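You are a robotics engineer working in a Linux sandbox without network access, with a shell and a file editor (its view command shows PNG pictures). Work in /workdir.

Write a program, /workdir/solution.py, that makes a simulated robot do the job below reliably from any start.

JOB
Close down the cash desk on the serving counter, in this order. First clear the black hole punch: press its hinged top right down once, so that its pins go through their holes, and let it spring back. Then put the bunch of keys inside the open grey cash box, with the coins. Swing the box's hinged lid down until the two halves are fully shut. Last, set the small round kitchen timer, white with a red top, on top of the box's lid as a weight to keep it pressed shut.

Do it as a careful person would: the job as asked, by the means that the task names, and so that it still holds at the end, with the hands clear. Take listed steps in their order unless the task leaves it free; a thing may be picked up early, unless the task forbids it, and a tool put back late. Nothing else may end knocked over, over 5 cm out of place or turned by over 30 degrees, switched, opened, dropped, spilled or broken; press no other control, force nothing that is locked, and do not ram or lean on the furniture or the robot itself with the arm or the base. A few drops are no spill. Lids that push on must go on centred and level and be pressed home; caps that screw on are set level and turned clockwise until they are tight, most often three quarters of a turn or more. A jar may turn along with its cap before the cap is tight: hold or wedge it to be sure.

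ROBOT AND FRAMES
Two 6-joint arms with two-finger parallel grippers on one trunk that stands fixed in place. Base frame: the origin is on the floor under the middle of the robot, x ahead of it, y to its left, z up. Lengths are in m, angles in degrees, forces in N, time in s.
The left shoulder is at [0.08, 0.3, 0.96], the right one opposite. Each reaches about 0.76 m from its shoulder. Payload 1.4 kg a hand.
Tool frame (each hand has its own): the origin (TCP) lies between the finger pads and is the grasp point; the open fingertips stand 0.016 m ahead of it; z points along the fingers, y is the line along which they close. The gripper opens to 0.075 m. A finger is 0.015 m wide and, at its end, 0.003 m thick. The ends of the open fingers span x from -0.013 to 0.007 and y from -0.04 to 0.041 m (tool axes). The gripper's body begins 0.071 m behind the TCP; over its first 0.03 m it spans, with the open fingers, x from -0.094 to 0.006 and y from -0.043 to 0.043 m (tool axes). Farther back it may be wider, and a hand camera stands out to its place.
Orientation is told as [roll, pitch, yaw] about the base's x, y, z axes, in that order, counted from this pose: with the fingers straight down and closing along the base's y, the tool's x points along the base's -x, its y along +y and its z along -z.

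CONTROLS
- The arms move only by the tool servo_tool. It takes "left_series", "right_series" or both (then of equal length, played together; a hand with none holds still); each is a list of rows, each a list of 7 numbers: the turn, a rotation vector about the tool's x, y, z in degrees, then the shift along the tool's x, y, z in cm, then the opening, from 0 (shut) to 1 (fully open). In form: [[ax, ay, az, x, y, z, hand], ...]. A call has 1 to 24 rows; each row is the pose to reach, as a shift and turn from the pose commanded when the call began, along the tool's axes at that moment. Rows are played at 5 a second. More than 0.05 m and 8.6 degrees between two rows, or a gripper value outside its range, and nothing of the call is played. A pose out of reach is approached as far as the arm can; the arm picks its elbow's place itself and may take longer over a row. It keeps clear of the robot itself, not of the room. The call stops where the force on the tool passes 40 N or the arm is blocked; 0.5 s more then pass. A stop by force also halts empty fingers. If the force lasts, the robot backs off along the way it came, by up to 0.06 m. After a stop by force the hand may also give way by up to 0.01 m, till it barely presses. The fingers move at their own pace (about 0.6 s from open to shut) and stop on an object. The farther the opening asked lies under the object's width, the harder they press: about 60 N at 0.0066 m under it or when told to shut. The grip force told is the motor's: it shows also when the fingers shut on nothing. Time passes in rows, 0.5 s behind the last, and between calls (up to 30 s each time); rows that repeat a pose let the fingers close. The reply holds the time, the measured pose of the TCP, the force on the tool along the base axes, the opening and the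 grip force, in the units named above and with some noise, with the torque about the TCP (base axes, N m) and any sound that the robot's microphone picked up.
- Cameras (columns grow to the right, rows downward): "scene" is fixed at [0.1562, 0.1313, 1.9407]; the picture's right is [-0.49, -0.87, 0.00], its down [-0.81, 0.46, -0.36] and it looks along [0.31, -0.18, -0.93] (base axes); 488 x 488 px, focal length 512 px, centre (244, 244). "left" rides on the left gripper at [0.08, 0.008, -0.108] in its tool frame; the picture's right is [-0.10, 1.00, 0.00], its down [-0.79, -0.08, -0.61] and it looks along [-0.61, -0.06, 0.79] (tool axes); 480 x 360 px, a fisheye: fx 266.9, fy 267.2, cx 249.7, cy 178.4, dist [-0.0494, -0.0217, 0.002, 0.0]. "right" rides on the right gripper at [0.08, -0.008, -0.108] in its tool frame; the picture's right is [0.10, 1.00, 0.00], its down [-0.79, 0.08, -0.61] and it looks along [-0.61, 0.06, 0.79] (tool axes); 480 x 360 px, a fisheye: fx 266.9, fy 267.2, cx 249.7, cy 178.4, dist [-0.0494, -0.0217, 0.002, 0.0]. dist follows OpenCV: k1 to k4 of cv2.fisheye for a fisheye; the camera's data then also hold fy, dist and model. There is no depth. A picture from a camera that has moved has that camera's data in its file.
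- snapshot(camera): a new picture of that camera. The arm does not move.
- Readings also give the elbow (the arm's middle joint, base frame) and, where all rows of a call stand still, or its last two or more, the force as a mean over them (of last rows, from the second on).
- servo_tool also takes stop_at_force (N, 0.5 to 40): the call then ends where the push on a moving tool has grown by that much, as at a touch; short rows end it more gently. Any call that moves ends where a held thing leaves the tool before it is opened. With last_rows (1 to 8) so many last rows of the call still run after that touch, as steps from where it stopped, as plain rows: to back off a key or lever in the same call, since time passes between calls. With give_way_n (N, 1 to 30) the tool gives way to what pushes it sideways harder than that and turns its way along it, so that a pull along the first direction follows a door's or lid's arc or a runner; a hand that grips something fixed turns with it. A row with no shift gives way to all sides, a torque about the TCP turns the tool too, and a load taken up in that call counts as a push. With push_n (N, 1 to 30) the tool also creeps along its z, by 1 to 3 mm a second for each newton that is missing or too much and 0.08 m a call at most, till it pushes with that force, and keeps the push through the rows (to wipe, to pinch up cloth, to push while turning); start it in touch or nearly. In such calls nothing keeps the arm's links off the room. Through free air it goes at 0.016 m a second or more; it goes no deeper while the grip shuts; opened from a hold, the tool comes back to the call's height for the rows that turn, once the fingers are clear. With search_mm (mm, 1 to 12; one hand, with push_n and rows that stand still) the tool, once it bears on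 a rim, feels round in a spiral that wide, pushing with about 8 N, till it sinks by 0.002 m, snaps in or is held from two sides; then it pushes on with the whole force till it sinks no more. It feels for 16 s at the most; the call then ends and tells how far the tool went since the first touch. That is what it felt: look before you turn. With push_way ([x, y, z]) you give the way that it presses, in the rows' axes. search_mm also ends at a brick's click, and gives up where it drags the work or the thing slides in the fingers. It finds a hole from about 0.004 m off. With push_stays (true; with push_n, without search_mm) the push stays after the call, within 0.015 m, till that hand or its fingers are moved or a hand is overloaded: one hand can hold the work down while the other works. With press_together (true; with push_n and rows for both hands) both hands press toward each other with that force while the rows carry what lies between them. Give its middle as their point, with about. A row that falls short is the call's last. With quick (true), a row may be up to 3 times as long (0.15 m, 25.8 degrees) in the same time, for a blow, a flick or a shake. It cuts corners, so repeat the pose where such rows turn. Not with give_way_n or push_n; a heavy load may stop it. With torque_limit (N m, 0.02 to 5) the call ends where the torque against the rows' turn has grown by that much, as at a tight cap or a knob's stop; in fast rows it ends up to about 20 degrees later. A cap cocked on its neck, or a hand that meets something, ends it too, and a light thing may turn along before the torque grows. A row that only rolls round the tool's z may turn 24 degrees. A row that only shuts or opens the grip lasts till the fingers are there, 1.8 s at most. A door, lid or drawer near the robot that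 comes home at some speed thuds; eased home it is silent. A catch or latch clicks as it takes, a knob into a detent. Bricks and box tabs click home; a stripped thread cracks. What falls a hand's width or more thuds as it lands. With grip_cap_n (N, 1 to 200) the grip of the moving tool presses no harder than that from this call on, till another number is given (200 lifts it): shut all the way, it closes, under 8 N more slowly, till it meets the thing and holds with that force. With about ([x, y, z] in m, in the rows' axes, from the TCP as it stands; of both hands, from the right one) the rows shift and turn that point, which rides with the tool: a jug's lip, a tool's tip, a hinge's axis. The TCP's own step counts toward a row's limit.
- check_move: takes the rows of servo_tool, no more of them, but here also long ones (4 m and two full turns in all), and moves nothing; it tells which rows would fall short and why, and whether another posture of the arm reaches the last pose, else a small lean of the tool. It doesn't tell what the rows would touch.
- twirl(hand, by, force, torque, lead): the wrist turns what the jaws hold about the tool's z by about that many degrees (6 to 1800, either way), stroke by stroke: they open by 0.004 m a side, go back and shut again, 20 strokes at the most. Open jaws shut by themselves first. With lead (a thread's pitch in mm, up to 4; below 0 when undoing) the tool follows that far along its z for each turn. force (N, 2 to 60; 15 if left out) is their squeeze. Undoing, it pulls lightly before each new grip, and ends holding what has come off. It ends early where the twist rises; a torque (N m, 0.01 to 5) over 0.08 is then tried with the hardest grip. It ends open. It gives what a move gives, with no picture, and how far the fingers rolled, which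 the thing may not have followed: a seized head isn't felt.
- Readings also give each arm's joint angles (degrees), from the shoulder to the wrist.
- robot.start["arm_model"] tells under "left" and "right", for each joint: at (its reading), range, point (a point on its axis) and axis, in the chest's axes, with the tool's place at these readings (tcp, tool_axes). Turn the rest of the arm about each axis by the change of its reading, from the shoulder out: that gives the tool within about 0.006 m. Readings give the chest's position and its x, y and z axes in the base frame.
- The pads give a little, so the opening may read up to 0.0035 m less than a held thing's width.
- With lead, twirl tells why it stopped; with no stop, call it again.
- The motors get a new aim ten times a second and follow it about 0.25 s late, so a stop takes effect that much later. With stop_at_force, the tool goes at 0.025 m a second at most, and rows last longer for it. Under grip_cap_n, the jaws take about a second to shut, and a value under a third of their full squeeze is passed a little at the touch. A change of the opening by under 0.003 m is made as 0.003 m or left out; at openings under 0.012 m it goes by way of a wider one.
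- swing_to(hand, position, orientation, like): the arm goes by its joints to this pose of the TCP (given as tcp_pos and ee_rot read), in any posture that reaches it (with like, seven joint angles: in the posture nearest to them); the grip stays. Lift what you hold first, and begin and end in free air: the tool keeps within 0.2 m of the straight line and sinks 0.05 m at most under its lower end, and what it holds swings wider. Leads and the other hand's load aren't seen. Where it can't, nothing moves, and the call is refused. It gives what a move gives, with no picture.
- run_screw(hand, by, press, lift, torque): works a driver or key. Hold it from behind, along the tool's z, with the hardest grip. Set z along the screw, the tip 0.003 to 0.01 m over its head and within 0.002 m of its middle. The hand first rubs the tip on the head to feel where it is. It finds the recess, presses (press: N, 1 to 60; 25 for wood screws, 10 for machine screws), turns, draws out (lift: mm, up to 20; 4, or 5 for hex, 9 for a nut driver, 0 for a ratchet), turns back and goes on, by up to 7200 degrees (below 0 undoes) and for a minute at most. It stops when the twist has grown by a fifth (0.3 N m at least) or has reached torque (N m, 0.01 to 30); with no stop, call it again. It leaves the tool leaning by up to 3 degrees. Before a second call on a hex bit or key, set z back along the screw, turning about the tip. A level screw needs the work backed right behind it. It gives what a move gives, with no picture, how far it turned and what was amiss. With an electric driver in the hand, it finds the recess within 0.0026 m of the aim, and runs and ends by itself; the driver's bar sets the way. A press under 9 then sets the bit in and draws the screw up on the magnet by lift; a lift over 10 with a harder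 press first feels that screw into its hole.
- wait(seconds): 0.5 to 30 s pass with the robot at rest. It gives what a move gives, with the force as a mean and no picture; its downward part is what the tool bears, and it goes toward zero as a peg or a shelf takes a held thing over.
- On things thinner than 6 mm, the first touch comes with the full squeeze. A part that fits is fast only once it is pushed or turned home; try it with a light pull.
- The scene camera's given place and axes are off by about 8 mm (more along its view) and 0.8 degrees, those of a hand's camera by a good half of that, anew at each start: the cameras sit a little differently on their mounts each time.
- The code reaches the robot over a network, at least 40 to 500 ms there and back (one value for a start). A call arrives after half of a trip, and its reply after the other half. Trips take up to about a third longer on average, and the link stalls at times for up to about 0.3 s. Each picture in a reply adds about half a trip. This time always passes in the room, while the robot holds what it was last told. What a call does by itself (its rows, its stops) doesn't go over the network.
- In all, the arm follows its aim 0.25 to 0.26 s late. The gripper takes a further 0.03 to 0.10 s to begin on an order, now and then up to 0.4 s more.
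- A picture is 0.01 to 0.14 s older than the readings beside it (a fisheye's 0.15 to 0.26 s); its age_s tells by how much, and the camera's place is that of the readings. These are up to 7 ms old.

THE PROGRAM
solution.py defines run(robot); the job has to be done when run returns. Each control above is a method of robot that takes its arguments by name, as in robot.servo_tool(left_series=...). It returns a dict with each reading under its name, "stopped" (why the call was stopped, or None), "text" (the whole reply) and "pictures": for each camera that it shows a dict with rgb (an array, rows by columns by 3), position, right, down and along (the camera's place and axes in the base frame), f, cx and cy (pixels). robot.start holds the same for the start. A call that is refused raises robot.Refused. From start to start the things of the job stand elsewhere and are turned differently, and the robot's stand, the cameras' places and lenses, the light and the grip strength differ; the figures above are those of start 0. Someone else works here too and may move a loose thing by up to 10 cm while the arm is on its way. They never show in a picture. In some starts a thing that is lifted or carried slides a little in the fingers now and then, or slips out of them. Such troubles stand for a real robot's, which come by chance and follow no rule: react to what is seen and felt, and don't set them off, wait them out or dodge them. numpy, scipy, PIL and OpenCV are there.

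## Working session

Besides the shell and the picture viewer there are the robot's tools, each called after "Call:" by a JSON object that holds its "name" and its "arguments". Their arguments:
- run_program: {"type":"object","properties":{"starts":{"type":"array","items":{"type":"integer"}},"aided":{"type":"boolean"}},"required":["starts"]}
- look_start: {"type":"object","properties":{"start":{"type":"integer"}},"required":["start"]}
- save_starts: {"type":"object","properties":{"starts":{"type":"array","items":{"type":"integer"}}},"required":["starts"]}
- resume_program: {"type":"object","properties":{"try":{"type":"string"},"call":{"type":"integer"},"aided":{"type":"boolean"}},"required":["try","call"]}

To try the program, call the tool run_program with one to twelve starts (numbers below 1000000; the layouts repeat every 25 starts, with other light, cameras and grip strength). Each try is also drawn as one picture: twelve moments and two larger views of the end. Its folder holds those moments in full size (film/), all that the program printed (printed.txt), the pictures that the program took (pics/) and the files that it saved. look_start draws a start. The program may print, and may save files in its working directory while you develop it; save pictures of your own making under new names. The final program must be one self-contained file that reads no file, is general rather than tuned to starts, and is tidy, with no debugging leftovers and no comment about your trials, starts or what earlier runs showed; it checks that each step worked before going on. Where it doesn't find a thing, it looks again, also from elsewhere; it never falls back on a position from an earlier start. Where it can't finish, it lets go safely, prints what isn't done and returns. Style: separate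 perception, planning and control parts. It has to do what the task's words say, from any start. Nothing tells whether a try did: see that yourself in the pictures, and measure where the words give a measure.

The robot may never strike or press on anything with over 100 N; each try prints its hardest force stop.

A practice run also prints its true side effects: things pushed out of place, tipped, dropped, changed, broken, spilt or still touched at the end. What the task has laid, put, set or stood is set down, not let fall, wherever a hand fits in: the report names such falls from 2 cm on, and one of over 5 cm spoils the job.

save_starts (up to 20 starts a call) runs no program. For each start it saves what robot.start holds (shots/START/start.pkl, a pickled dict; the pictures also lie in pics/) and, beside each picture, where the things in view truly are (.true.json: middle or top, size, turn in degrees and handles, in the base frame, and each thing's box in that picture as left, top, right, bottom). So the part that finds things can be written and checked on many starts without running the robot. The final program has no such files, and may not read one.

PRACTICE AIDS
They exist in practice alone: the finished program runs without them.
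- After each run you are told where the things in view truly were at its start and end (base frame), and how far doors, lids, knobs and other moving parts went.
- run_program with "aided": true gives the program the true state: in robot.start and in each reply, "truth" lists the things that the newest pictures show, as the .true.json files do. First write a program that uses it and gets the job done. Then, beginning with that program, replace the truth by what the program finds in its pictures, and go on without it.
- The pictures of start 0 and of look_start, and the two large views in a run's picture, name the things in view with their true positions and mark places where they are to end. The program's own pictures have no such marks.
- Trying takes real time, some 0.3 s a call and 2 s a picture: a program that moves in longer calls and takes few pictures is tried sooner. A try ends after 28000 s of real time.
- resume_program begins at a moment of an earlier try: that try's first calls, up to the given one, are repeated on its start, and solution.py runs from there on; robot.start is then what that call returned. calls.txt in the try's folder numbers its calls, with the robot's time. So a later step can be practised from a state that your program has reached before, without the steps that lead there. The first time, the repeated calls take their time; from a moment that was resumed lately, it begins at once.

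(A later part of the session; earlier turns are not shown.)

View /workdir/work/m1.png

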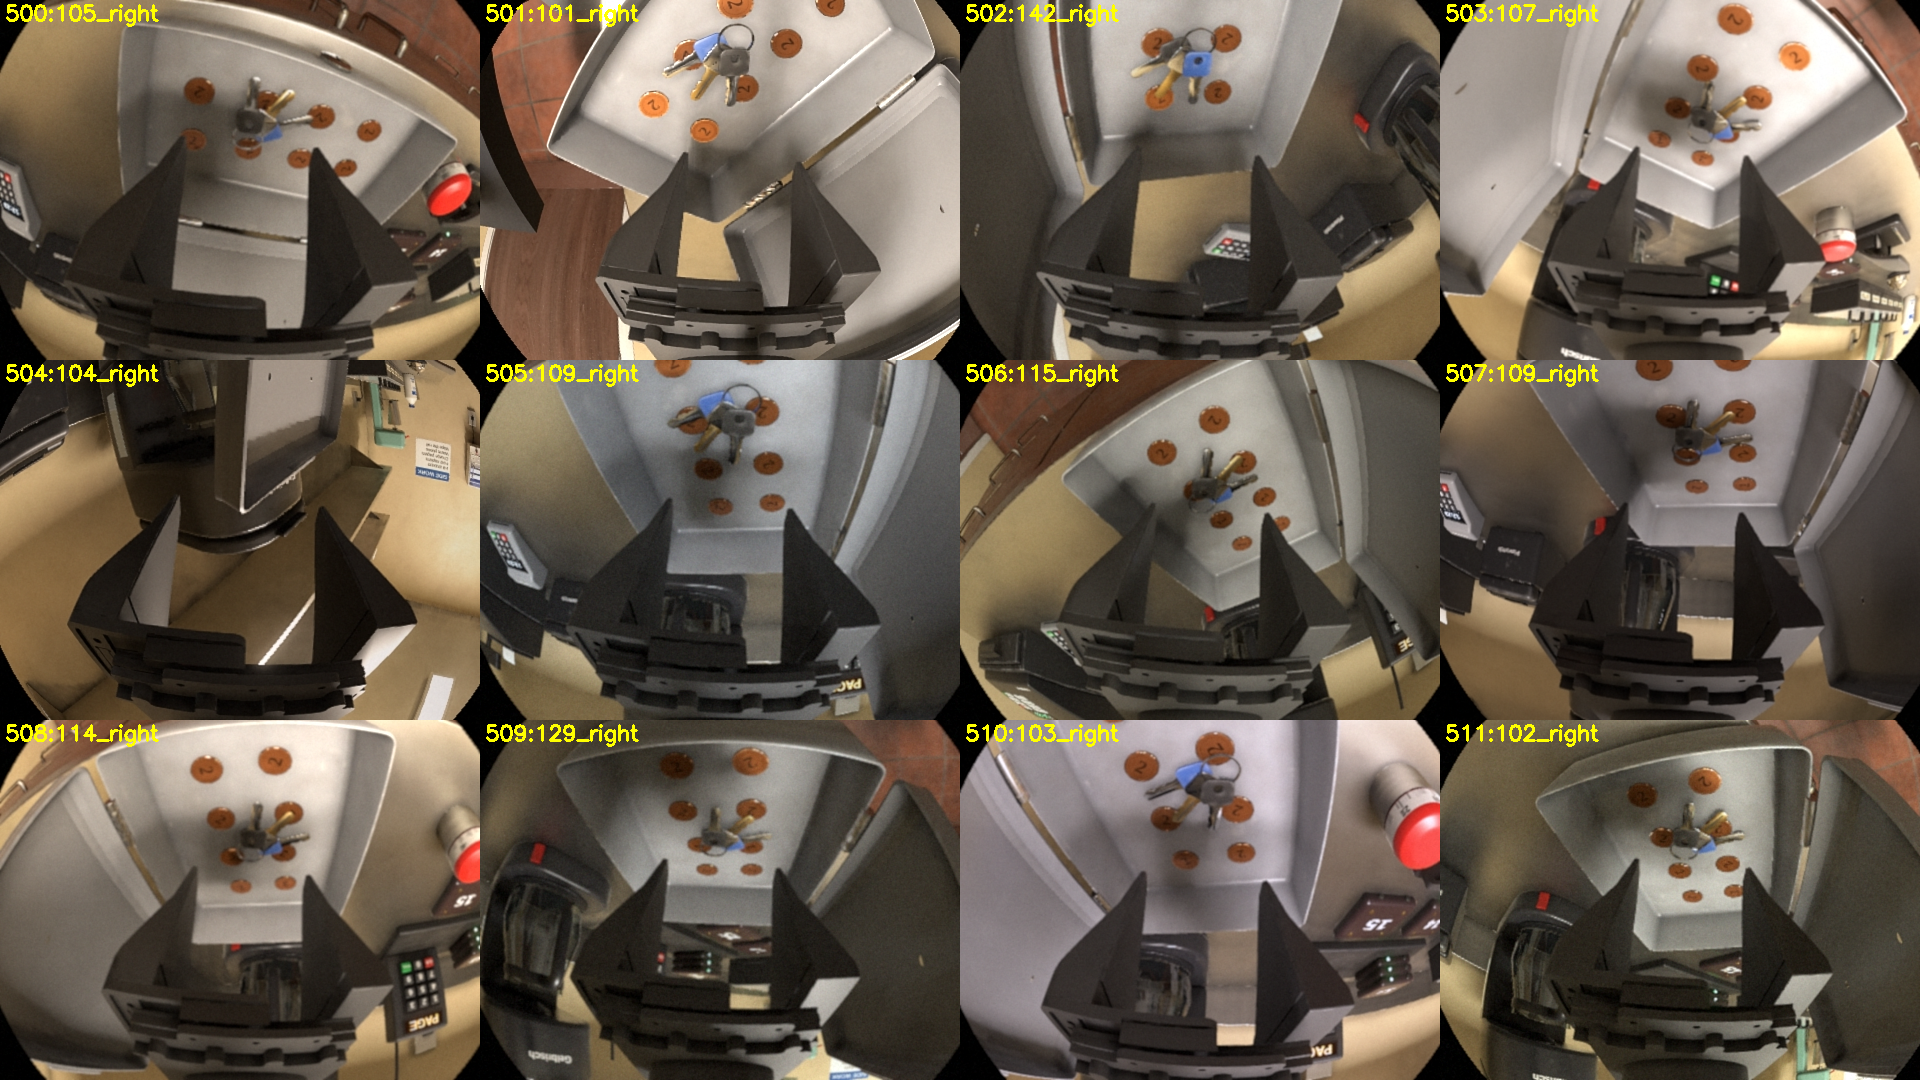

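View /workdir/work/m.png

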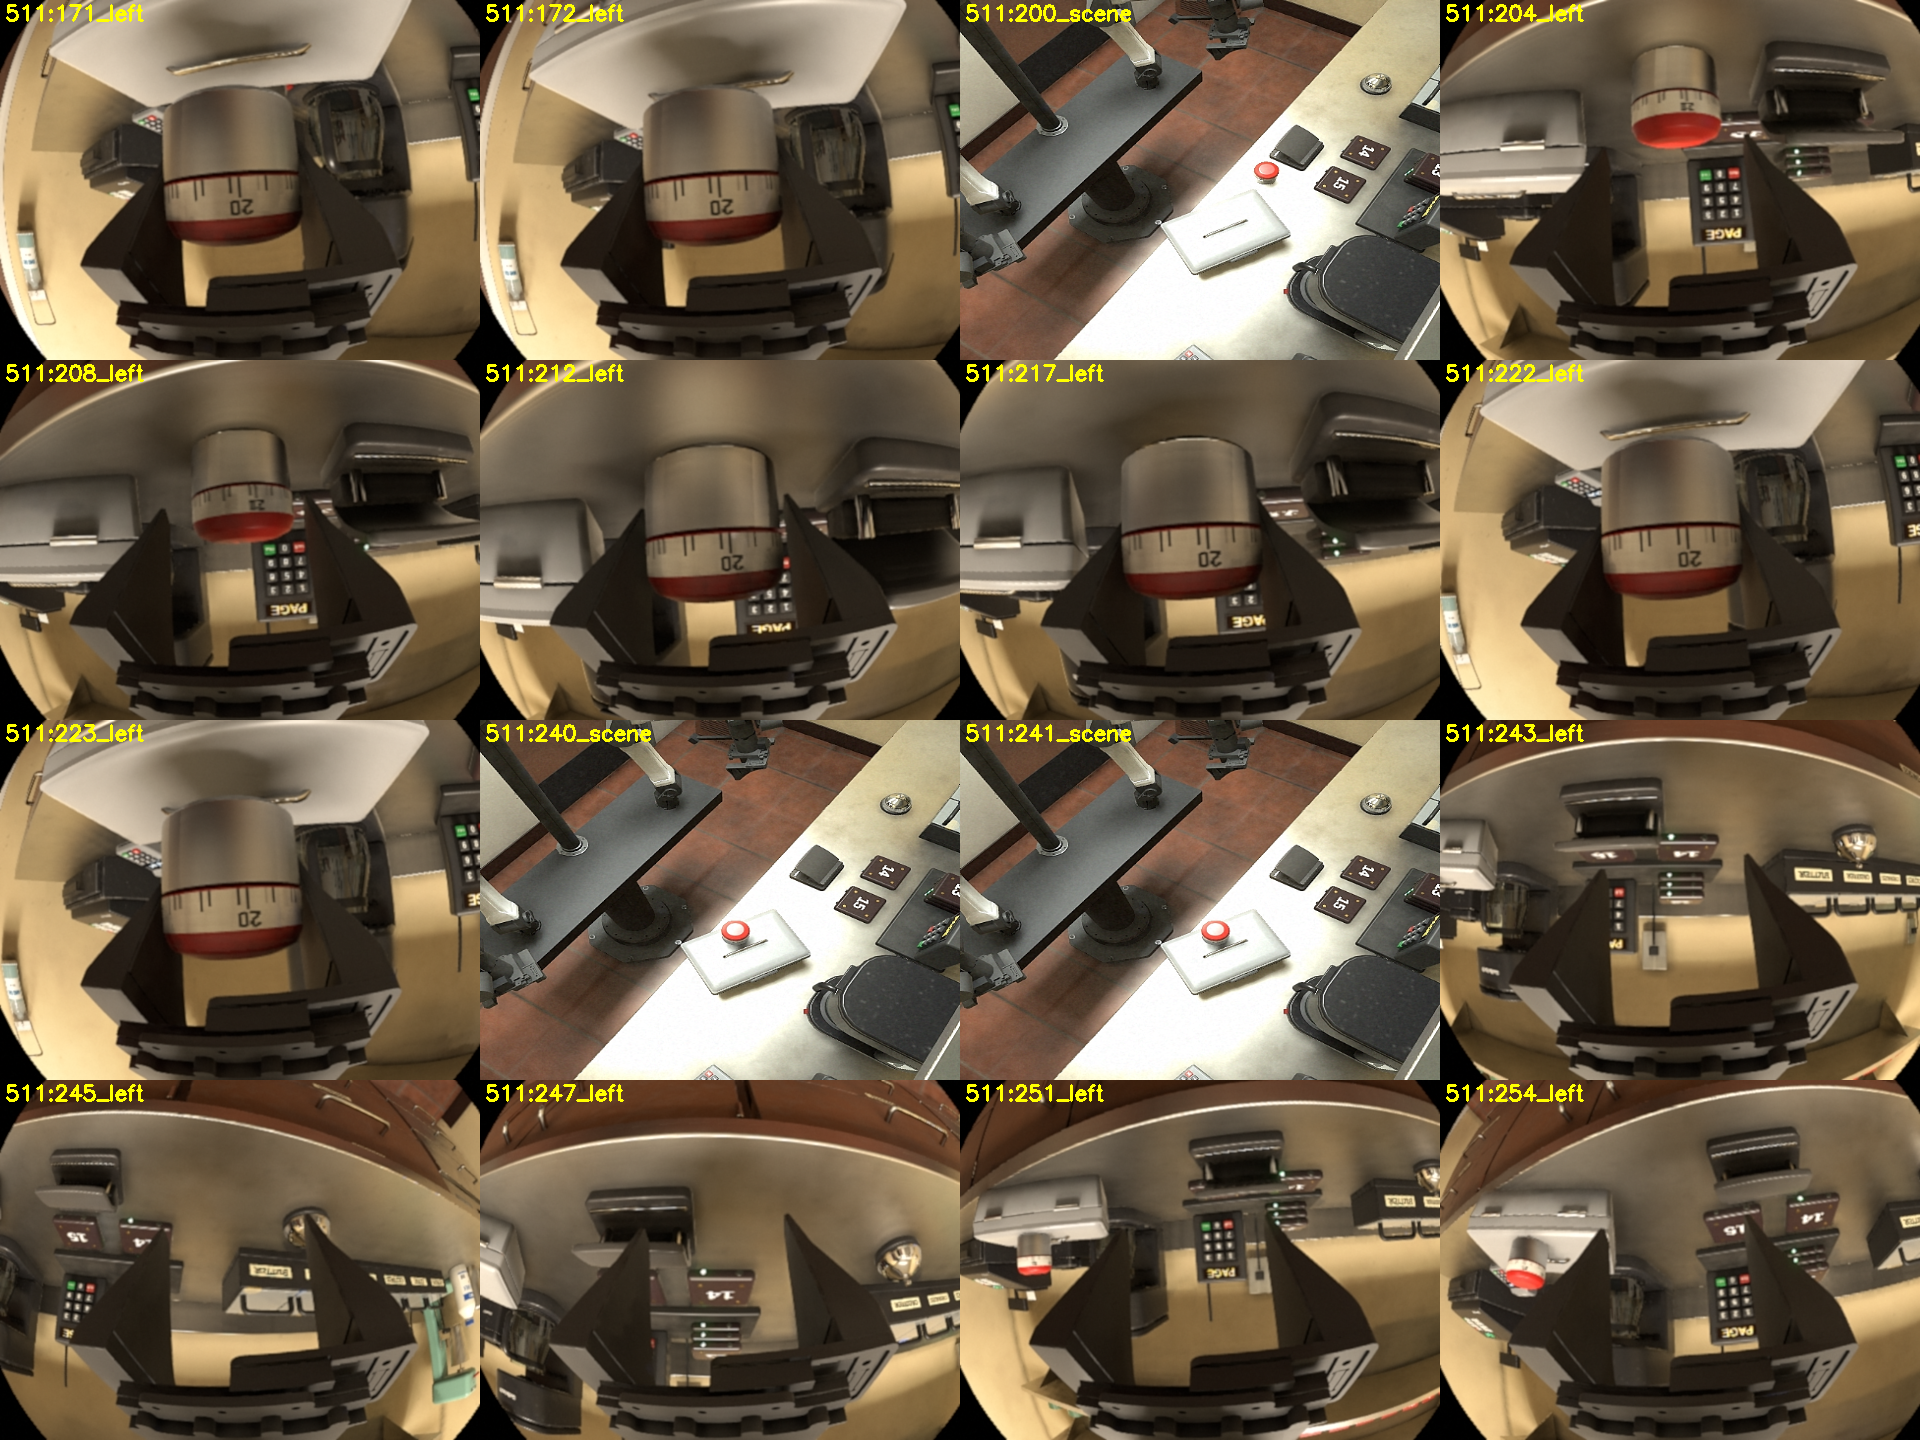

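Call:
{"name": "run_program", "arguments": {"starts": [512,513,514,515,516,517,518,519,520,521,522,524]}}

```text
start 512: the program ran to its end; ended at 306 s after 156 calls; force stops 0; side effects: none; picture: runs/040_start512/film.png
truly, at the start (base frame, m): hole punch lever middle [0.51, 0.16, 0.938], turned to -0.0 degrees (shut 0.0, open 16.0); bunch of keys middle [0.455, -0.395, 0.883], turned -58.0 degrees; cash box top [0.531, -0.164, 0.884], turned 43.0 degrees; cash box lid middle [0.442, -0.069, 1.014], turned to 105.0 degrees (shut 0.0, open 105.0); kitchen timer middle [0.454, 0.052, 0.897], turned 91.0 degrees; coin middle [0.462, -0.202, 0.885], turned -13.0 degrees; coin middle [0.498, -0.236, 0.885], turned 147.0 degrees; coin middle [0.496, -0.165, 0.885], turned -53.0 degrees; coin middle [0.532, -0.199, 0.885], turned 107.0 degrees; hole punch middle [0.52, 0.16, 0.899], turned -90.0 degrees; cash box middle [0.531, -0.164, 0.906], turned 43.0 degrees; coin middle [0.53, -0.129, 0.885], turned -93.0 degrees; dial middle [0.454, 0.052, 0.928], turned to 0.0 degrees (shut 0.0, open 355.0); coin middle [0.566, -0.163, 0.885], turned 67.0 degrees; coin middle [0.564, -0.092, 0.885], turned -133.0 degrees; desk bell middle [0.57, 0.52, 0.911], turned 90.0 degrees
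truly, at the end (base frame, m): hole punch lever middle [0.51, 0.16, 0.938], turned to -0.0 degrees (shut 0.0, open 16.0); cash box lid middle [0.533, -0.166, 0.956], turned to -0.0 degrees (shut 0.0, open 105.0); kitchen timer middle [0.559, -0.196, 0.98], turned 23.0 degrees; desk bell middle [0.57, 0.52, 0.911], turned 90.0 degrees; dial middle [0.559, -0.196, 1.01], turned to 0.0 degrees (shut 0.0, open 355.0); hole punch middle [0.52, 0.16, 0.899], turned -90.0 degrees; cash box middle [0.532, -0.164, 0.906], turned 43.0 degrees; card reader cancel key middle [0.64, -0.511, 0.905], slid to -0.0 (shut 0.0, open 0.002); card reader enter key middle [0.635, -0.543, 0.905], slid to -0.0 (shut 0.0, open 0.002)
truly, parts that move: hole punch lever turns from 0 (shut) to 16 (open) degrees: -0 at the start, -0 to 16 on the way, -0 at the end; cash box lid turns from 0 (shut) to 105 (open) degrees: 105 at the start, -0 to 105 on the way, -0 at the end; dial turns from 0 (shut) to 355 (open) degrees: 0 at the start, 0 to 0 on the way, 0 at the end; card reader cancel key slides from 0 (shut) to 2 (open) mm: -0 at the start, -0 to -0 on the way, -0 at the end; card reader enter key slides from 0 (shut) to 2 (open) mm: -0 at the start, -0 to -0 on the way, -0 at the end; butter lid turns from 0 (shut) to 95 (open) degrees: -0 at the start, -0 to -0 on the way, -0 at the end; pager one key slides from 0 (shut) to 4 (open) mm: -0 at the start, -0 to -0 on the way, -0 at the end; coffee machine switch turns from -7 (shut) to 7 (open) degrees: -7 at the start, -7 to -7 on the way, -7 at the end
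The cash desk is closed down.

start 513: the program ran to its end; ended at 369 s after 161 calls; force stops 0; side effects: none; picture: runs/040_start513/film.png
truly, at the start (base frame, m): hole punch lever middle [0.51, 0.21, 0.938], turned to -0.0 degrees (shut 0.0, open 16.0); bunch of keys middle [0.473, -0.435, 0.883], turned -48.0 degrees; cash box top [0.503, -0.127, 0.884], turned -86.0 degrees; cash box lid middle [0.633, -0.118, 1.014], turned to 105.0 degrees (shut 0.0, open 105.0); kitchen timer middle [0.479, 0.083, 0.897], turned 117.0 degrees; coin middle [0.489, -0.205, 0.885], turned -102.0 degrees; coin middle [0.482, -0.155, 0.885], turned -62.0 degrees; hole punch middle [0.52, 0.21, 0.899], turned -90.0 degrees; coin middle [0.538, -0.198, 0.885], turned 98.0 degrees; coin middle [0.475, -0.106, 0.885], turned -22.0 degrees; cash box middle [0.503, -0.127, 0.906], turned -86.0 degrees; coin middle [0.531, -0.148, 0.885], turned 138.0 degrees; dial middle [0.479, 0.083, 0.928], turned to 0.0 degrees (shut 0.0, open 355.0); coin middle [0.468, -0.056, 0.885], turned 18.0 degrees; coin middle [0.524, -0.099, 0.885], turned 178.0 degrees; coin middle [0.517, -0.049, 0.885], turned -142.0 degrees
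truly, at the end (base frame, m): hole punch lever middle [0.51, 0.21, 0.938], turned to -0.0 degrees (shut 0.0, open 16.0); bunch of keys middle [0.494, -0.125, 0.889], turned -26.0 degrees; cash box top [0.503, -0.127, 0.884], turned -86.0 degrees; cash box lid middle [0.501, -0.127, 0.956], turned to -0.0 degrees (shut 0.0, open 105.0); kitchen timer middle [0.458, -0.131, 0.98], turned 95.0 degrees; coin middle [0.489, -0.205, 0.885], turned -102.0 degrees; dial middle [0.458, -0.131, 1.01], turned to 0.0 degrees (shut 0.0, open 355.0); hole punch middle [0.52, 0.21, 0.899], turned -90.0 degrees; desk bell middle [0.57, 0.57, 0.911], turned 90.0 degrees; coin middle [0.482, -0.155, 0.885], turned -62.0 degrees; coin middle [0.538, -0.198, 0.885], turned 98.0 degrees; cash box middle [0.503, -0.127, 0.906], turned -86.0 degrees; coin middle [0.475, -0.106, 0.885], turned -22.0 degrees; card reader enter key middle [0.635, -0.493, 0.905], slid to -0.0 (shut 0.0, open 0.002); card reader cancel key middle [0.64, -0.461, 0.905], slid to -0.0 (shut 0.0, open 0.002); coin middle [0.531, -0.148, 0.885], turned 138.0 degrees
truly, parts that move: hole punch lever turns from 0 (shut) to 16 (open) degrees: -0 at the start, -0 to 16 on the way, -0 at the end; cash box lid turns from 0 (shut) to 105 (open) degrees: 105 at the start, -0 to 105 on the way, -0 at the end; dial turns from 0 (shut) to 355 (open) degrees: 0 at the start, 0 to 0 on the way, 0 at the end; card reader cancel key slides from 0 (shut) to 2 (open) mm: -0 at the start, -0 to -0 on the way, -0 at the end; card reader enter key slides from 0 (shut) to 2 (open) mm: -0 at the start, -0 to -0 on the way, -0 at the end; pager three key slides from 0 (shut) to 4 (open) mm: -0 at the start, -0 to -0 on the way, -0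 at the end; pager two key slides from 0 (shut) to 4 (open) mm: -0 at the start, -0 to -0 on the way, -0 at the end; pager six key slides from 0 (shut) to 4 (open) mm: -0 at the start, -0 to -0 on the way, -0 at the end
The cash desk is closed down.

start 514: the program ran to its end; ended at 370 s after 181 calls; force stops 0; side effects: none; picture: runs/040_start514/film.png
truly, at the start (base frame, m): hole punch lever middle [0.51, 0.21, 0.938], turned to -0.0 degrees (shut 0.0, open 16.0); bunch of keys middle [0.599, -0.328, 0.883], turned 54.0 degrees; cash box top [0.528, -0.107, 0.884], turned 96.0 degrees; cash box lid middle [0.399, -0.121, 1.014], turned to 105.0 degrees (shut 0.0, open 105.0); kitchen timer middle [0.453, 0.093, 0.897], turned -64.0 degrees; hole punch middle [0.52, 0.21, 0.899], turned -90.0 degrees; coin middle [0.517, -0.185, 0.885], turned 40.0 degrees; dial middle [0.453, 0.093, 0.928], turned to 0.0 degrees (shut 0.0, open 355.0); coin middle [0.508, -0.136, 0.885], turned 0.0 degrees; coin middle [0.499, -0.087, 0.885], turned -40.0 degrees; coin middle [0.566, -0.176, 0.885], turned -160.0 degrees; cash box middle [0.528, -0.107, 0.906], turned 96.0 degrees; coin middle [0.557, -0.127, 0.885], turned 160.0 degrees; coin middle [0.49, -0.038, 0.885], turned -80.0 degrees; coin middle [0.548, -0.078, 0.885], turned 120.0 degrees; coin middle [0.539, -0.029, 0.885], turned 80.0 degrees
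truly, at the end (base frame, m): hole punch lever middle [0.51, 0.21, 0.938], turned to -0.0 degrees (shut 0.0, open 16.0); bunch of keys middle [0.564, -0.145, 0.888], turned 57.0 degrees; cash box top [0.529, -0.108, 0.884], turned 95.0 degrees; cash box lid middle [0.532, -0.108, 0.956], turned to -0.0 degrees (shut 0.0, open 105.0); kitchen timer middle [0.573, -0.103, 0.98], turned -77.0 degrees; hole punch middle [0.52, 0.21, 0.899], turned -90.0 degrees; coin middle [0.517, -0.186, 0.885], turned 39.0 degrees; coin middle [0.509, -0.137, 0.885], turned -1.0 degrees; card reader enter key middle [0.635, -0.493, 0.905], slid to -0.0 (shut 0.0, open 0.002); card reader cancel key middle [0.64, -0.461, 0.905], slid to -0.0 (shut 0.0, open 0.002); coin middle [0.566, -0.178, 0.885], turned -161.0 degrees; coin middle [0.501, -0.087, 0.885], turned -41.0 degrees; cash box middle [0.529, -0.108, 0.906], turned 95.0 degrees
truly, parts that move: hole punch lever turns from 0 (shut) to 16 (open) degrees: -0 at the start, -0 to 16 on the way, -0 at the end; cash box lid turns from 0 (shut) to 105 (open) degrees: 105 at the start, -0 to 105 on the way, -0 at the end; dial turns from 0 (shut) to 355 (open) degrees: 0 at the start, 0 to 0 on the way, 0 at the end; card reader cancel key slides from 0 (shut) to 2 (open) mm: -0 at the start, -0 to -0 on the way, -0 at the end; card reader enter key slides from 0 (shut) to 2 (open) mm: -0 at the start, -0 to -0 on the way, -0 at the end; card reader five key slides from 0 (shut) to 2 (open) mm: -0 at the start, -0 to -0 on the way, -0 at the end; coffee machine switch turns from -7 (shut) to 7 (open) degrees: -7 at the start, -7 to -7 on the way, -7 at the end; pager call key slides from 0 (shut) to 4 (open) mm: -0 at the start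, -0 to -0 on the way, -0 at the end
stow_keys: the keys have moved
The cash desk is closed down.

start 515: the program ran to its end; ended at 361 s after 171 calls; force stops 0; side effects: none; picture: runs/040_start515/film.png
truly, at the start (base frame, m): hole punch lever middle [0.51, 0.16, 0.938], turned to -0.0 degrees (shut 0.0, open 16.0); bunch of keys middle [0.537, -0.416, 0.883], turned -47.0 degrees; cash box top [0.56, -0.173, 0.884], turned 85.0 degrees; cash box lid middle [0.43, -0.163, 1.014], turned to 105.0 degrees (shut 0.0, open 105.0); kitchen timer middle [0.44, 0.037, 0.897], turned 154.0 degrees; coin middle [0.534, -0.248, 0.885], turned 29.0 degrees; hole punch middle [0.52, 0.16, 0.899], turned -90.0 degrees; coin middle [0.584, -0.248, 0.885], turned -171.0 degrees; coin middle [0.535, -0.198, 0.885], turned -11.0 degrees; card reader cancel key middle [0.64, -0.511, 0.905], slid to -0.0 (shut 0.0, open 0.002); card reader enter key middle [0.635, -0.543, 0.905], slid to -0.0 (shut 0.0, open 0.002); dial middle [0.44, 0.037, 0.928], turned to 0.0 degrees (shut 0.0, open 355.0); coin middle [0.585, -0.198, 0.885], turned 149.0 degrees; cash box middle [0.56, -0.173, 0.906], turned 85.0 degrees; coin middle [0.535, -0.148, 0.885], turned -51.0 degrees; card reader five key middle [0.669, -0.533, 0.911], slid to -0.0 (shut 0.0, open 0.002)
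truly, at the end (base frame, m): hole punch lever middle [0.51, 0.16, 0.938], turned to -0.0 degrees (shut 0.0, open 16.0); cash box top [0.56, -0.173, 0.884], turned 85.0 degrees; cash box lid middle [0.562, -0.173, 0.956], turned to -0.0 degrees (shut 0.0, open 105.0); kitchen timer middle [0.609, -0.17, 0.98], turned 103.0 degrees; desk bell middle [0.57, 0.52, 0.911], turned 90.0 degrees; hole punch middle [0.52, 0.16, 0.899], turned -90.0 degrees; coin middle [0.584, -0.248, 0.885], turned -171.0 degrees; coin middle [0.535, -0.148, 0.885], turned -51.0 degrees; cash box middle [0.56, -0.173, 0.906], turned 85.0 degrees; card reader cancel key middle [0.64, -0.511, 0.905], slid to -0.0 (shut 0.0, open 0.002); card reader enter key middle [0.635, -0.543, 0.905], slid to -0.0 (shut 0.0, open 0.002); coin middle [0.585, -0.198, 0.885], turned 149.0 degrees
truly, parts that move: hole punch lever turns from 0 (shut) to 16 (open) degrees: -0 at the start, -0 to 16 on the way, -0 at the end; cash box lid turns from 0 (shut) to 105 (open) degrees: 105 at the start, -0 to 105 on the way, -0 at the end; card reader cancel key slides from 0 (shut) to 2 (open) mm: -0 at the start, -0 to -0 on the way, -0 at the end; card reader enter key slides from 0 (shut) to 2 (open) mm: -0 at the start, -0 to -0 on the way, -0 at the end; dial turns from 0 (shut) to 355 (open) degrees: 0 at the start, 0 to 0 on the way, 0 at the end; card reader five key slides from 0 (shut) to 2 (open) mm: -0 at the start, -0 to -0 on the way, -0 at the end; butter lid turns from 0 (shut) to 95 (open) degrees: -0 at the start, -0 to -0 on the way, -0 at the end; pager one key slides from 0 (shut) to 4 (open) mm: -0 at the start, -0 to -0 on the way, -0 at the end
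stow_keys: the hand does not see the keys as expected
The cash desk is closed down.

start 516: the program ran to its end; ended at 372 s after 172 calls; force stops 0; side effects: none; picture: runs/040_start516/film.png
truly, at the start (base frame, m): hole punch lever middle [0.51, 0.21, 0.938], turned to -0.0 degrees (shut 0.0, open 16.0); bunch of keys middle [0.459, -0.344, 0.883], turned 88.0 degrees; cash box top [0.55, -0.1, 0.884], turned -94.0 degrees; cash box lid middle [0.68, -0.109, 1.014], turned to 105.0 degrees (shut 0.0, open 105.0); kitchen timer middle [0.554, 0.093, 0.897], turned -119.0 degrees; hole punch middle [0.52, 0.21, 0.899], turned -90.0 degrees; coin middle [0.525, -0.175, 0.885], turned -110.0 degrees; coin middle [0.525, -0.125, 0.885], turned -70.0 degrees; coin middle [0.575, -0.175, 0.885], turned 90.0 degrees; coin middle [0.525, -0.075, 0.885], turned -30.0 degrees; cash box middle [0.55, -0.1, 0.906], turned -94.0 degrees; coin middle [0.575, -0.125, 0.885], turned 130.0 degrees; dial middle [0.554, 0.093, 0.928], turned to 0.0 degrees (shut 0.0, open 355.0); coin middle [0.575, -0.075, 0.885], turned 170.0 degrees; coin middle [0.525, -0.025, 0.885], turned 10.0 degrees; guest pager middle [0.67, 0.3, 0.89], turned -90.0 degrees
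truly, at the end (base frame, m): hole punch lever middle [0.51, 0.21, 0.938], turned to -0.0 degrees (shut 0.0, open 16.0); cash box lid middle [0.548, -0.1, 0.956], turned to -0.0 degrees (shut 0.0, open 105.0); kitchen timer middle [0.509, -0.099, 0.98], turned -140.0 degrees; hole punch middle [0.52, 0.21, 0.899], turned -90.0 degrees; card reader enter key middle [0.635, -0.493, 0.905], slid to -0.0 (shut 0.0, open 0.002); dial middle [0.509, -0.099, 1.01], turned to 0.0 degrees (shut 0.0, open 355.0); card reader cancel key middle [0.64, -0.461, 0.905], slid to -0.0 (shut 0.0, open 0.002)
truly, parts that move: hole punch lever turns from 0 (shut) to 16 (open) degrees: -0 at the start, -0 to 16 on the way, -0 at the end; cash box lid turns from 0 (shut) to 105 (open) degrees: 105 at the start, -0 to 105 on the way, -0 at the end; dial turns from 0 (shut) to 355 (open) degrees: 0 at the start, 0 to 0 on the way, 0 at the end; card reader cancel key slides from 0 (shut) to 2 (open) mm: -0 at the start, -0 to -0 on the way, -0 at the end; card reader enter key slides from 0 (shut) to 2 (open) mm: -0 at the start, -0 to -0 on the way, -0 at the end; pager three key slides from 0 (shut) to 4 (open) mm: -0 at the start, -0 to -0 on the way, -0 at the end; butter lid turns from 0 (shut) to 95 (open) degrees: -0 at the start, -0 to -0 on the way, -0 at the end; coffee machine switch turns from -7 (shut) to 7 (open) degrees: -7 at the start, -7 to -7 on the way, -7 at the end
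stow_keys: the keys have moved
The cash desk is closed down.

start 517: the program ran to its end; ended at 311 s after 151 calls; force stops 0; side effects: none; picture: runs/040_start517/film.png
truly, at the start (base frame, m): hole punch lever middle [0.51, 0.21, 0.938], turned to -0.0 degrees (shut 0.0, open 16.0); bunch of keys middle [0.538, -0.296, 0.883], turned -13.0 degrees; cash box top [0.546, -0.12, 0.884], turned 4.0 degrees; cash box lid middle [0.537, 0.01, 1.014], turned to 105.0 degrees (shut 0.0, open 105.0); kitchen timer middle [0.533, 0.079, 0.897], turned 108.0 degrees; coin middle [0.475, -0.155, 0.885], turned 108.0 degrees; hole punch middle [0.52, 0.21, 0.899], turned -90.0 degrees; coin middle [0.468, -0.106, 0.885], turned -52.0 degrees; coin middle [0.525, -0.148, 0.885], turned 68.0 degrees; coin middle [0.518, -0.099, 0.885], turned -92.0 degrees; cash box middle [0.546, -0.12, 0.906], turned 4.0 degrees; coin middle [0.574, -0.141, 0.885], turned 28.0 degrees; dial middle [0.533, 0.079, 0.928], turned to 0.0 degrees (shut 0.0, open 355.0); coin middle [0.567, -0.092, 0.885], turned -132.0 degrees; coin middle [0.624, -0.134, 0.885], turned -12.0 degrees; guest pager middle [0.67, 0.3, 0.89], turned -90.0 degrees
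truly, at the end (base frame, m): hole punch lever middle [0.51, 0.21, 0.938], turned to -0.0 degrees (shut 0.0, open 16.0); cash box lid middle [0.546, -0.122, 0.956], turned to -0.0 degrees (shut 0.0, open 105.0); kitchen timer middle [0.55, -0.167, 0.98], turned 147.0 degrees; hole punch middle [0.52, 0.21, 0.899], turned -90.0 degrees; desk bell middle [0.57, 0.57, 0.911], turned 90.0 degrees; dial middle [0.55, -0.167, 1.01], turned to 0.0 degrees (shut 0.0, open 355.0)
truly, parts that move: hole punch lever turns from 0 (shut) to 16 (open) degrees: -0 at the start, -0 to 16 on the way, -0 at the end; cash box lid turns from 0 (shut) to 105 (open) degrees: 105 at the start, -0 to 105 on the way, -0 at the end; dial turns from 0 (shut) to 355 (open) degrees: 0 at the start, 0 to 0 on the way, 0 at the end; card reader cancel key slides from 0 (shut) to 2 (open) mm: -0 at the start, -0 to -0 on the way, -0 at the end; card reader enter key slides from 0 (shut) to 2 (open) mm: -0 at the start, -0 to -0 on the way, -0 at the end; butter lid turns from 0 (shut) to 95 (open) degrees: -0 at the start, -0 to -0 on the way, -0 at the end; coffee machine switch turns from -7 (shut) to 7 (open) degrees: -7 at the start, -7 to -7 on the way, -7 at the end; pager one key slides from 0 (shut) to 4 (open) mm: -0 at the start, -0 to -0 on the way, -0 at the end
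The cash desk is closed down.

start 518: the program ran to its end; ended at 349 s after 168 calls; force stops 0; side effects: none; picture: runs/040_start518/film.png
truly, at the start (base frame, m): hole punch lever middle [0.51, 0.21, 0.938], turned to -0.0 degrees (shut 0.0, open 16.0); bunch of keys middle [0.502, -0.339, 0.883], turned 26.0 degrees; cash box top [0.531, -0.128, 0.884], turned 10.0 degrees; cash box lid middle [0.508, 0.0, 1.014], turned to 105.0 degrees (shut 0.0, open 105.0); kitchen timer middle [0.569, 0.08, 0.897], turned 168.0 degrees; coin middle [0.464, -0.17, 0.885], turned 114.0 degrees; coin middle [0.452, -0.122, 0.885], turned -46.0 degrees; hole punch middle [0.52, 0.21, 0.899], turned -90.0 degrees; coin middle [0.513, -0.158, 0.885], turned 74.0 degrees; coin middle [0.501, -0.11, 0.885], turned -86.0 degrees; cash box middle [0.531, -0.128, 0.906], turned 10.0 degrees; coin middle [0.561, -0.146, 0.885], turned 34.0 degrees; coin middle [0.549, -0.098, 0.885], turned -126.0 degrees; coin middle [0.61, -0.134, 0.885], turned -6.0 degrees; dial middle [0.569, 0.08, 0.928], turned to 0.0 degrees (shut 0.0, open 355.0); coin middle [0.598, -0.086, 0.885], turned -166.0 degrees
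truly, at the end (base frame, m): hole punch lever middle [0.51, 0.21, 0.938], turned to -0.0 degrees (shut 0.0, open 16.0); cash box lid middle [0.531, -0.13, 0.956], turned to -0.0 degrees (shut 0.0, open 105.0); kitchen timer middle [0.541, -0.168, 0.98], turned 98.0 degrees; desk bell middle [0.57, 0.57, 0.911], turned 90.0 degrees; hole punch middle [0.52, 0.21, 0.899], turned -90.0 degrees; dial middle [0.541, -0.168, 1.01], turned to 0.0 degrees (shut 0.0, open 355.0); cash box middle [0.531, -0.128, 0.906], turned 10.0 degrees
truly, parts that move: hole punch lever turns from 0 (shut) to 16 (open) degrees: -0 at the start, -0 to 16 on the way, -0 at the end; cash box lid turns from 0 (shut) to 105 (open) degrees: 105 at the start, -0 to 105 on the way, -0 at the end; dial turns from 0 (shut) to 355 (open) degrees: 0 at the start, 0 to 0 on the way, 0 at the end; card reader cancel key slides from 0 (shut) to 2 (open) mm: -0 at the start, -0 to -0 on the way, -0 at the end; card reader enter key slides from 0 (shut) to 2 (open) mm: -0 at the start, -0 to -0 on the way, -0 at the end; coffee machine switch turns from -7 (shut) to 7 (open) degrees: -7 at the start, -7 to -7 on the way, -7 at the end; butter lid turns from 0 (shut) to 95 (open) degrees: -0 at the start, -0 to -0 on the way, -0 at the end; pager four key slides from 0 (shut) to 4 (open) mm: -0 at the start, -0 to -0 on the way, -0 at the end
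stow_keys: the hand does not see the keys as expected
The cash desk is closed down.

start 519: the program ran to its end; ended at 317 s after 161 calls; force stops 0; side effects: none; picture: runs/040_start519/film.png
truly, at the start (base frame, m): hole punch lever middle [0.51, 0.21, 0.938], turned to -0.0 degrees (shut 0.0, open 16.0); bunch of keys middle [0.548, -0.405, 0.883], turned 173.0 degrees; cash box top [0.502, -0.134, 0.884], turned -176.0 degrees; cash box lid middle [0.51, -0.264, 1.014], turned to 105.0 degrees (shut 0.0, open 105.0); kitchen timer middle [0.571, 0.082, 0.897], turned 86.0 degrees; hole punch middle [0.52, 0.21, 0.899], turned -90.0 degrees; coin middle [0.431, -0.169, 0.885], turned 8.0 degrees; coin middle [0.481, -0.162, 0.885], turned 48.0 degrees; card reader cancel key middle [0.64, -0.461, 0.905], slid to -0.0 (shut 0.0, open 0.002); card reader enter key middle [0.635, -0.493, 0.905], slid to -0.0 (shut 0.0, open 0.002); coin middle [0.424, -0.119, 0.885], turned 168.0 degrees; coin middle [0.53, -0.155, 0.885], turned 88.0 degrees; cash box middle [0.502, -0.134, 0.906], turned -176.0 degrees; card reader five key middle [0.669, -0.483, 0.911], slid to -0.0 (shut 0.0, open 0.002); coin middle [0.474, -0.113, 0.885], turned -152.0 degrees; coin middle [0.58, -0.149, 0.885], turned 128.0 degrees
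truly, at the end (base frame, m): hole punch lever middle [0.51, 0.21, 0.938], turned to -0.0 degrees (shut 0.0, open 16.0); cash box lid middle [0.502, -0.132, 0.956], turned to -0.0 degrees (shut 0.0, open 105.0); kitchen timer middle [0.501, -0.094, 0.98], turned 140.0 degrees; coin middle [0.431, -0.169, 0.885], turned 8.0 degrees; hole punch middle [0.52, 0.21, 0.899], turned -90.0 degrees; coin middle [0.481, -0.162, 0.885], turned 48.0 degrees; desk bell middle [0.57, 0.57, 0.911], turned 90.0 degrees; cash box middle [0.502, -0.134, 0.906], turned -176.0 degrees; coin middle [0.53, -0.155, 0.885], turned 88.0 degrees; dial middle [0.501, -0.094, 1.01], turned to 0.0 degrees (shut 0.0, open 355.0); card reader enter key middle [0.635, -0.493, 0.905], slid to -0.0 (shut 0.0, open 0.002); card reader cancel key middle [0.64, -0.461, 0.905], slid to -0.0 (shut 0.0, open 0.002)
truly, parts that move: hole punch lever turns from 0 (shut) to 16 (open) degrees: -0 at the start, -0 to 16 on the way, -0 at the end; cash box lid turns from 0 (shut) to 105 (open) degrees: 105 at the start, -0 to 105 on the way, -0 at the end; card reader cancel key slides from 0 (shut) to 2 (open) mm: -0 at the start, -0 to -0 on the way, -0 at the end; card reader enter key slides from 0 (shut) to 2 (open) mm: -0 at the start, -0 to -0 on the way, -0 at the end; card reader five key slides from 0 (shut) to 2 (open) mm: -0 at the start, -0 to -0 on the way, -0 at the end; dial turns from 0 (shut) to 355 (open) degrees: 0 at the start, 0 to 0 on the way, 0 at the end; coffee machine lid turns from 0 (shut) to 100 (open) degrees: -0 at the start, -0 to -0 on the way, -0 at the end; butter lid turns from 0 (shut) to 95 (open) degrees: -0 at the start, -0 to -0 on the way, -0 at the end
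The cash desk is closed down.

start 520: the program ran to its end; ended at 307 s after 152 calls; force stops 0; side effects: kitchen timer was let fall 3 cm into its place; picture: runs/040_start520/film.png
truly, at the start (base frame, m): hole punch lever middle [0.46, 0.16, 0.938], turned to -0.0 degrees (shut 0.0, open 16.0); bunch of keys middle [0.477, -0.47, 0.883], turned -156.0 degrees; cash box top [0.465, -0.163, 0.884], turned -137.0 degrees; cash box lid middle [0.554, -0.258, 1.014], turned to 105.0 degrees (shut 0.0, open 105.0); kitchen timer middle [0.483, 0.04, 0.897], turned 12.0 degrees; coin middle [0.432, -0.235, 0.885], turned 47.0 degrees; coin middle [0.395, -0.201, 0.885], turned -153.0 degrees; hole punch middle [0.47, 0.16, 0.899], turned -90.0 degrees; coin middle [0.466, -0.198, 0.885], turned 87.0 degrees; coin middle [0.43, -0.164, 0.885], turned -113.0 degrees; cash box middle [0.465, -0.163, 0.906], turned -137.0 degrees; coin middle [0.5, -0.162, 0.885], turned 127.0 degrees; coin middle [0.464, -0.128, 0.885], turned -73.0 degrees; desk bell middle [0.52, 0.52, 0.911], turned 90.0 degrees; dial middle [0.483, 0.04, 0.928], turned to 0.0 degrees (shut 0.0, open 355.0); guest pager middle [0.62, 0.25, 0.89], turned -90.0 degrees
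truly, at the end (base frame, m): hole punch lever middle [0.46, 0.16, 0.938], turned to -0.0 degrees (shut 0.0, open 16.0); bunch of keys middle [0.464, -0.159, 0.888], turned 174.0 degrees; cash box top [0.465, -0.163, 0.884], turned -137.0 degrees; cash box lid middle [0.463, -0.161, 0.956], turned to -0.0 degrees (shut 0.0, open 105.0); kitchen timer middle [0.448, -0.09, 0.98], turned -24.0 degrees; coin middle [0.432, -0.235, 0.885], turned 47.0 degrees; desk bell middle [0.52, 0.52, 0.911], turned 90.0 degrees; coin middle [0.466, -0.198, 0.885], turned 87.0 degrees; hole punch middle [0.47, 0.16, 0.899], turned -90.0 degrees; cash box middle [0.465, -0.163, 0.906], turned -137.0 degrees; card reader cancel key middle [0.59, -0.511, 0.905], slid to -0.0 (shut 0.0, open 0.002); card reader enter key middle [0.585, -0.543, 0.905], slid to -0.0 (shut 0.0, open 0.002); dial middle [0.448, -0.09, 1.01], turned to 0.5 degrees (shut 0.0, open 355.0); coin middle [0.5, -0.162, 0.885], turned 127.0 degrees; card reader five key middle [0.619, -0.533, 0.911], slid to -0.0 (shut 0.0, open 0.002); guest pager middle [0.62, 0.25, 0.89], turned -90.0 degrees
truly, parts that move: hole punch lever turns from 0 (shut) to 16 (open) degrees: -0 at the start, -0 to 16 on the way, -0 at the end; cash box lid turns from 0 (shut) to 105 (open) degrees: 105 at the start, -0 to 105 on the way, -0 at the end; dial turns from 0 (shut) to 355 (open) degrees: 0 at the start, 0 to 0.5 on the way, 0.5 at the end; card reader cancel key slides from 0 (shut) to 2 (open) mm: -0 at the start, -0 to -0 on the way, -0 at the end; card reader enter key slides from 0 (shut) to 2 (open) mm: -0 at the start, -0 to -0 on the way, -0 at the end; butter lid turns from 0 (shut) to 95 (open) degrees: -0 at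 the start, -0 to -0 on the way, -0 at the end; coffee machine switch turns from -7 (shut) to 7 (open) degrees: -7 at the start, -7 to -7 on the way, -7 at the end; coffee machine lid turns from 0 (shut) to 100 (open) degrees: -0 at the start, -0 to -0 on the way, -0 at the end
weight_lid: the right arm was stopped: stopped in row 8 (right hand): the held thing left the tool; the commanded pose is now the measured one
The cash desk is closed down.

start 521: the program ran to its end; ended at 649 s after 330 calls; force stops 0; side effects: none; picture: runs/040_start521/film.png
truly, at the start (base frame, m): hole punch lever middle [0.56, 0.26, 0.938], turned to -0.0 degrees (shut 0.0, open 16.0); bunch of keys middle [0.502, -0.221, 0.883], turned -58.0 degrees; cash box top [0.568, -0.035, 0.884], turned 8.0 degrees; cash box lid middle [0.549, 0.094, 1.014], turned to 105.0 degrees (shut 0.0, open 105.0); kitchen timer middle [0.543, 0.127, 0.897], turned -57.0 degrees; hole punch middle [0.57, 0.26, 0.899], turned -90.0 degrees; dial middle [0.543, 0.127, 0.928], turned to 0.0 degrees (shut 0.0, open 355.0); coin middle [0.5, -0.076, 0.885], turned 113.0 degrees; coin middle [0.549, -0.065, 0.885], turned 72.0 degrees; coin middle [0.489, -0.027, 0.885], turned -48.0 degrees; card reader cancel key middle [0.69, -0.411, 0.905], slid to -0.0 (shut 0.0, open 0.002); cash box middle [0.568, -0.035, 0.906], turned 8.0 degrees; coin middle [0.538, -0.016, 0.885], turned -88.0 degrees; coin middle [0.598, -0.054, 0.885], turned 32.0 degrees; guest pager middle [0.72, 0.35, 0.89], turned -90.0 degrees; card reader enter key middle [0.685, -0.443, 0.905], slid to -0.0 (shut 0.0, open 0.002)
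truly, at the end (base frame, m): hole punch lever middle [0.56, 0.26, 0.938], turned to -0.0 degrees (shut 0.0, open 16.0); cash box lid middle [0.568, -0.037, 0.956], turned to -0.0 degrees (shut 0.0, open 105.0); kitchen timer middle [0.531, 0.006, 0.98], turned -92.0 degrees; hole punch middle [0.57, 0.26, 0.899], turned -90.0 degrees
truly, parts that move: hole punch lever turns from 0 (shut) to 16 (open) degrees: -0 at the start, -0 to 16 on the way, -0 at the end; cash box lid turns from 0 (shut) to 105 (open) degrees: 105 at the start, -0 to 105 on the way, -0 at the end; dial turns from 0 (shut) to 355 (open) degrees: 0 at the start, 0 to 1.2 on the way, 1 at the end; card reader cancel key slides from 0 (shut) to 2 (open) mm: -0 at the start, -0 to -0 on the way, -0 at the end; card reader enter key slides from 0 (shut) to 2 (open) mm: -0 at the start, -0 to -0 on the way, -0 at the end; card reader five key slides from 0 (shut) to 2 (open) mm: -0 at the start, -0 to -0 on the way, -0 at the end; coffee machine switch turns from -7 (shut) to 7 (open) degrees: -7 at the start, -7 to -7 on the way, -7 at the end; butter lid turns from 0 (shut) to 95 (open) degrees: -0 at the start, -0 to -0 on the way, -0 at the end
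weight_lid: the left hand met something on its way
weight_lid: the left hand met something on its way
weight_lid: the left hand met something on its way
weight_lid: the left hand met something on its way
The cash desk is closed down.

start 522: the program ran to its end; ended at 387 s after 189 calls; force stops 0; side effects: none; picture: runs/040_start522/film.png
truly, at the start (base frame, m): hole punch lever middle [0.56, 0.26, 0.938], turned to -0.0 degrees (shut 0.0, open 16.0); bunch of keys middle [0.613, -0.316, 0.883], turned 16.0 degrees; cash box top [0.566, -0.097, 0.884], turned -86.0 degrees; cash box lid middle [0.696, -0.087, 1.014], turned to 105.0 degrees (shut 0.0, open 105.0); kitchen timer middle [0.485, 0.135, 0.897], turned -86.0 degrees; hole punch middle [0.57, 0.26, 0.899], turned -90.0 degrees; dial middle [0.485, 0.135, 0.928], turned to 0.0 degrees (shut 0.0, open 355.0); coin middle [0.552, -0.175, 0.885], turned -101.0 degrees; coin middle [0.545, -0.125, 0.885], turned -61.0 degrees; coin middle [0.602, -0.167, 0.885], turned 98.0 degrees; cash box middle [0.566, -0.097, 0.906], turned -86.0 degrees; coin middle [0.538, -0.076, 0.885], turned -21.0 degrees; coin middle [0.594, -0.118, 0.885], turned 138.0 degrees; coin middle [0.587, -0.069, 0.885], turned 179.0 degrees; coin middle [0.53, -0.027, 0.885], turned 19.0 degrees; card reader cancel key middle [0.69, -0.411, 0.905], slid to -0.0 (shut 0.0, open 0.002)
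truly, at the end (base frame, m): hole punch lever middle [0.56, 0.26, 0.938], turned to -0.0 degrees (shut 0.0, open 16.0); bunch of keys middle [0.563, -0.094, 0.888], turned -26.0 degrees; cash box top [0.566, -0.097, 0.884], turned -86.0 degrees; cash box lid middle [0.564, -0.097, 0.956], turned to -0.0 degrees (shut 0.0, open 105.0); kitchen timer middle [0.525, -0.1, 0.98], turned -102.0 degrees; hole punch middle [0.57, 0.26, 0.899], turned -90.0 degrees; coin middle [0.552, -0.175, 0.885], turned -102.0 degrees; dial middle [0.525, -0.1, 1.01], turned to 0.1 degrees (shut 0.0, open 355.0); coin middle [0.545, -0.125, 0.885], turned -62.0 degrees
truly, parts that move: hole punch lever turns from 0 (shut) to 16 (open) degrees: -0 at the start, -0 to 16 on the way, -0 at the end; cash box lid turns from 0 (shut) to 105 (open) degrees: 105 at the start, -0 to 105 on the way, -0 at the end; dial turns from 0 (shut) to 355 (open) degrees: 0 at the start, 0 to 0.1 on the way, 0.1 at the end; card reader cancel key slides from 0 (shut) to 2 (open) mm: -0 at the start, -0 to -0 on the way, -0 at the end; card reader enter key slides from 0 (shut) to 2 (open) mm: -0 at the start, -0 to -0 on the way, -0 at the end; pager three key slides from 0 (shut) to 4 (open) mm: -0 at the start, -0 to -0 on the way, -0 at the end; card reader five key slides from 0 (shut) to 2 (open) mm: -0 at the start, -0 to -0 on the way, -0 at the end; butter lid turns from 0 (shut) to 95 (open) degrees: -0 at the start, -0 to -0 on the way, -0 at the end
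weight_lid: the hand does not see the timer as expected
The cash desk is closed down.

start 524: the program ran to its end; ended at 390 s after 205 calls; force stops 0; side effects: none; picture: runs/040_start524/film.png
truly, at the start (base frame, m): hole punch lever middle [0.56, 0.21, 0.938], turned to -0.0 degrees (shut 0.0, open 16.0); bunch of keys middle [0.589, -0.308, 0.883], turned -31.0 degrees; cash box top [0.572, -0.12, 0.884], turned 21.0 degrees; cash box lid middle [0.526, 0.002, 1.014], turned to 105.0 degrees (shut 0.0, open 105.0); kitchen timer middle [0.487, 0.08, 0.897], turned 170.0 degrees; coin middle [0.514, -0.174, 0.885], turned 125.0 degrees; coin middle [0.493, -0.128, 0.885], turned -35.0 degrees; hole punch middle [0.57, 0.21, 0.899], turned -90.0 degrees; coin middle [0.56, -0.153, 0.885], turned 85.0 degrees; coin middle [0.539, -0.108, 0.885], turned -75.0 degrees; dial middle [0.487, 0.08, 0.928], turned to 0.0 degrees (shut 0.0, open 355.0); cash box middle [0.572, -0.12, 0.906], turned 21.0 degrees; coin middle [0.605, -0.132, 0.885], turned 45.0 degrees; coin middle [0.584, -0.087, 0.885], turned -115.0 degrees; coin middle [0.651, -0.112, 0.885], turned 4.0 degrees; guest pager middle [0.72, 0.3, 0.89], turned -90.0 degrees
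truly, at the end (base frame, m): hole punch lever middle [0.56, 0.21, 0.938], turned to -0.0 degrees (shut 0.0, open 16.0); cash box lid middle [0.573, -0.122, 0.956], turned to -0.0 degrees (shut 0.0, open 105.0); kitchen timer middle [0.591, -0.161, 0.98], turned 94.0 degrees; hole punch middle [0.57, 0.21, 0.899], turned -90.0 degrees; desk bell middle [0.62, 0.57, 0.911], turned 90.0 degrees; dial middle [0.591, -0.161, 1.01], turned to 0.0 degrees (shut 0.0, open 355.0)
truly, parts that move: hole punch lever turns from 0 (shut) to 16 (open) degrees: -0 at the start, -0 to 16 on the way, -0 at the end; cash box lid turns from 0 (shut) to 105 (open) degrees: 105 at the start, -0 to 105 on the way, -0 at the end; dial turns from 0 (shut) to 355 (open) degrees: 0 at the start, 0 to 0 on the way, 0 at the end; card reader cancel key slides from 0 (shut) to 2 (open) mm: -0 at the start, -0 to -0 on the way, -0 at the end; card reader enter key slides from 0 (shut) to 2 (open) mm: -0 at the start, -0 to -0 on the way, -0 at the end; butter lid turns from 0 (shut) to 95 (open) degrees: -0 at the start, -0 to -0 on the way, -0 at the end; coffee machine switch turns from -7 (shut) to 7 (open) degrees: -7 at the start, -7 to -7 on the way, -7 at the end; pager nine key slides from 0 (shut) to 4 (open) mm: -0 at the start, -0 to -0 on the way, -0 at the end
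weight_lid: the timer does not find the lid
The cash desk is closed down.
```

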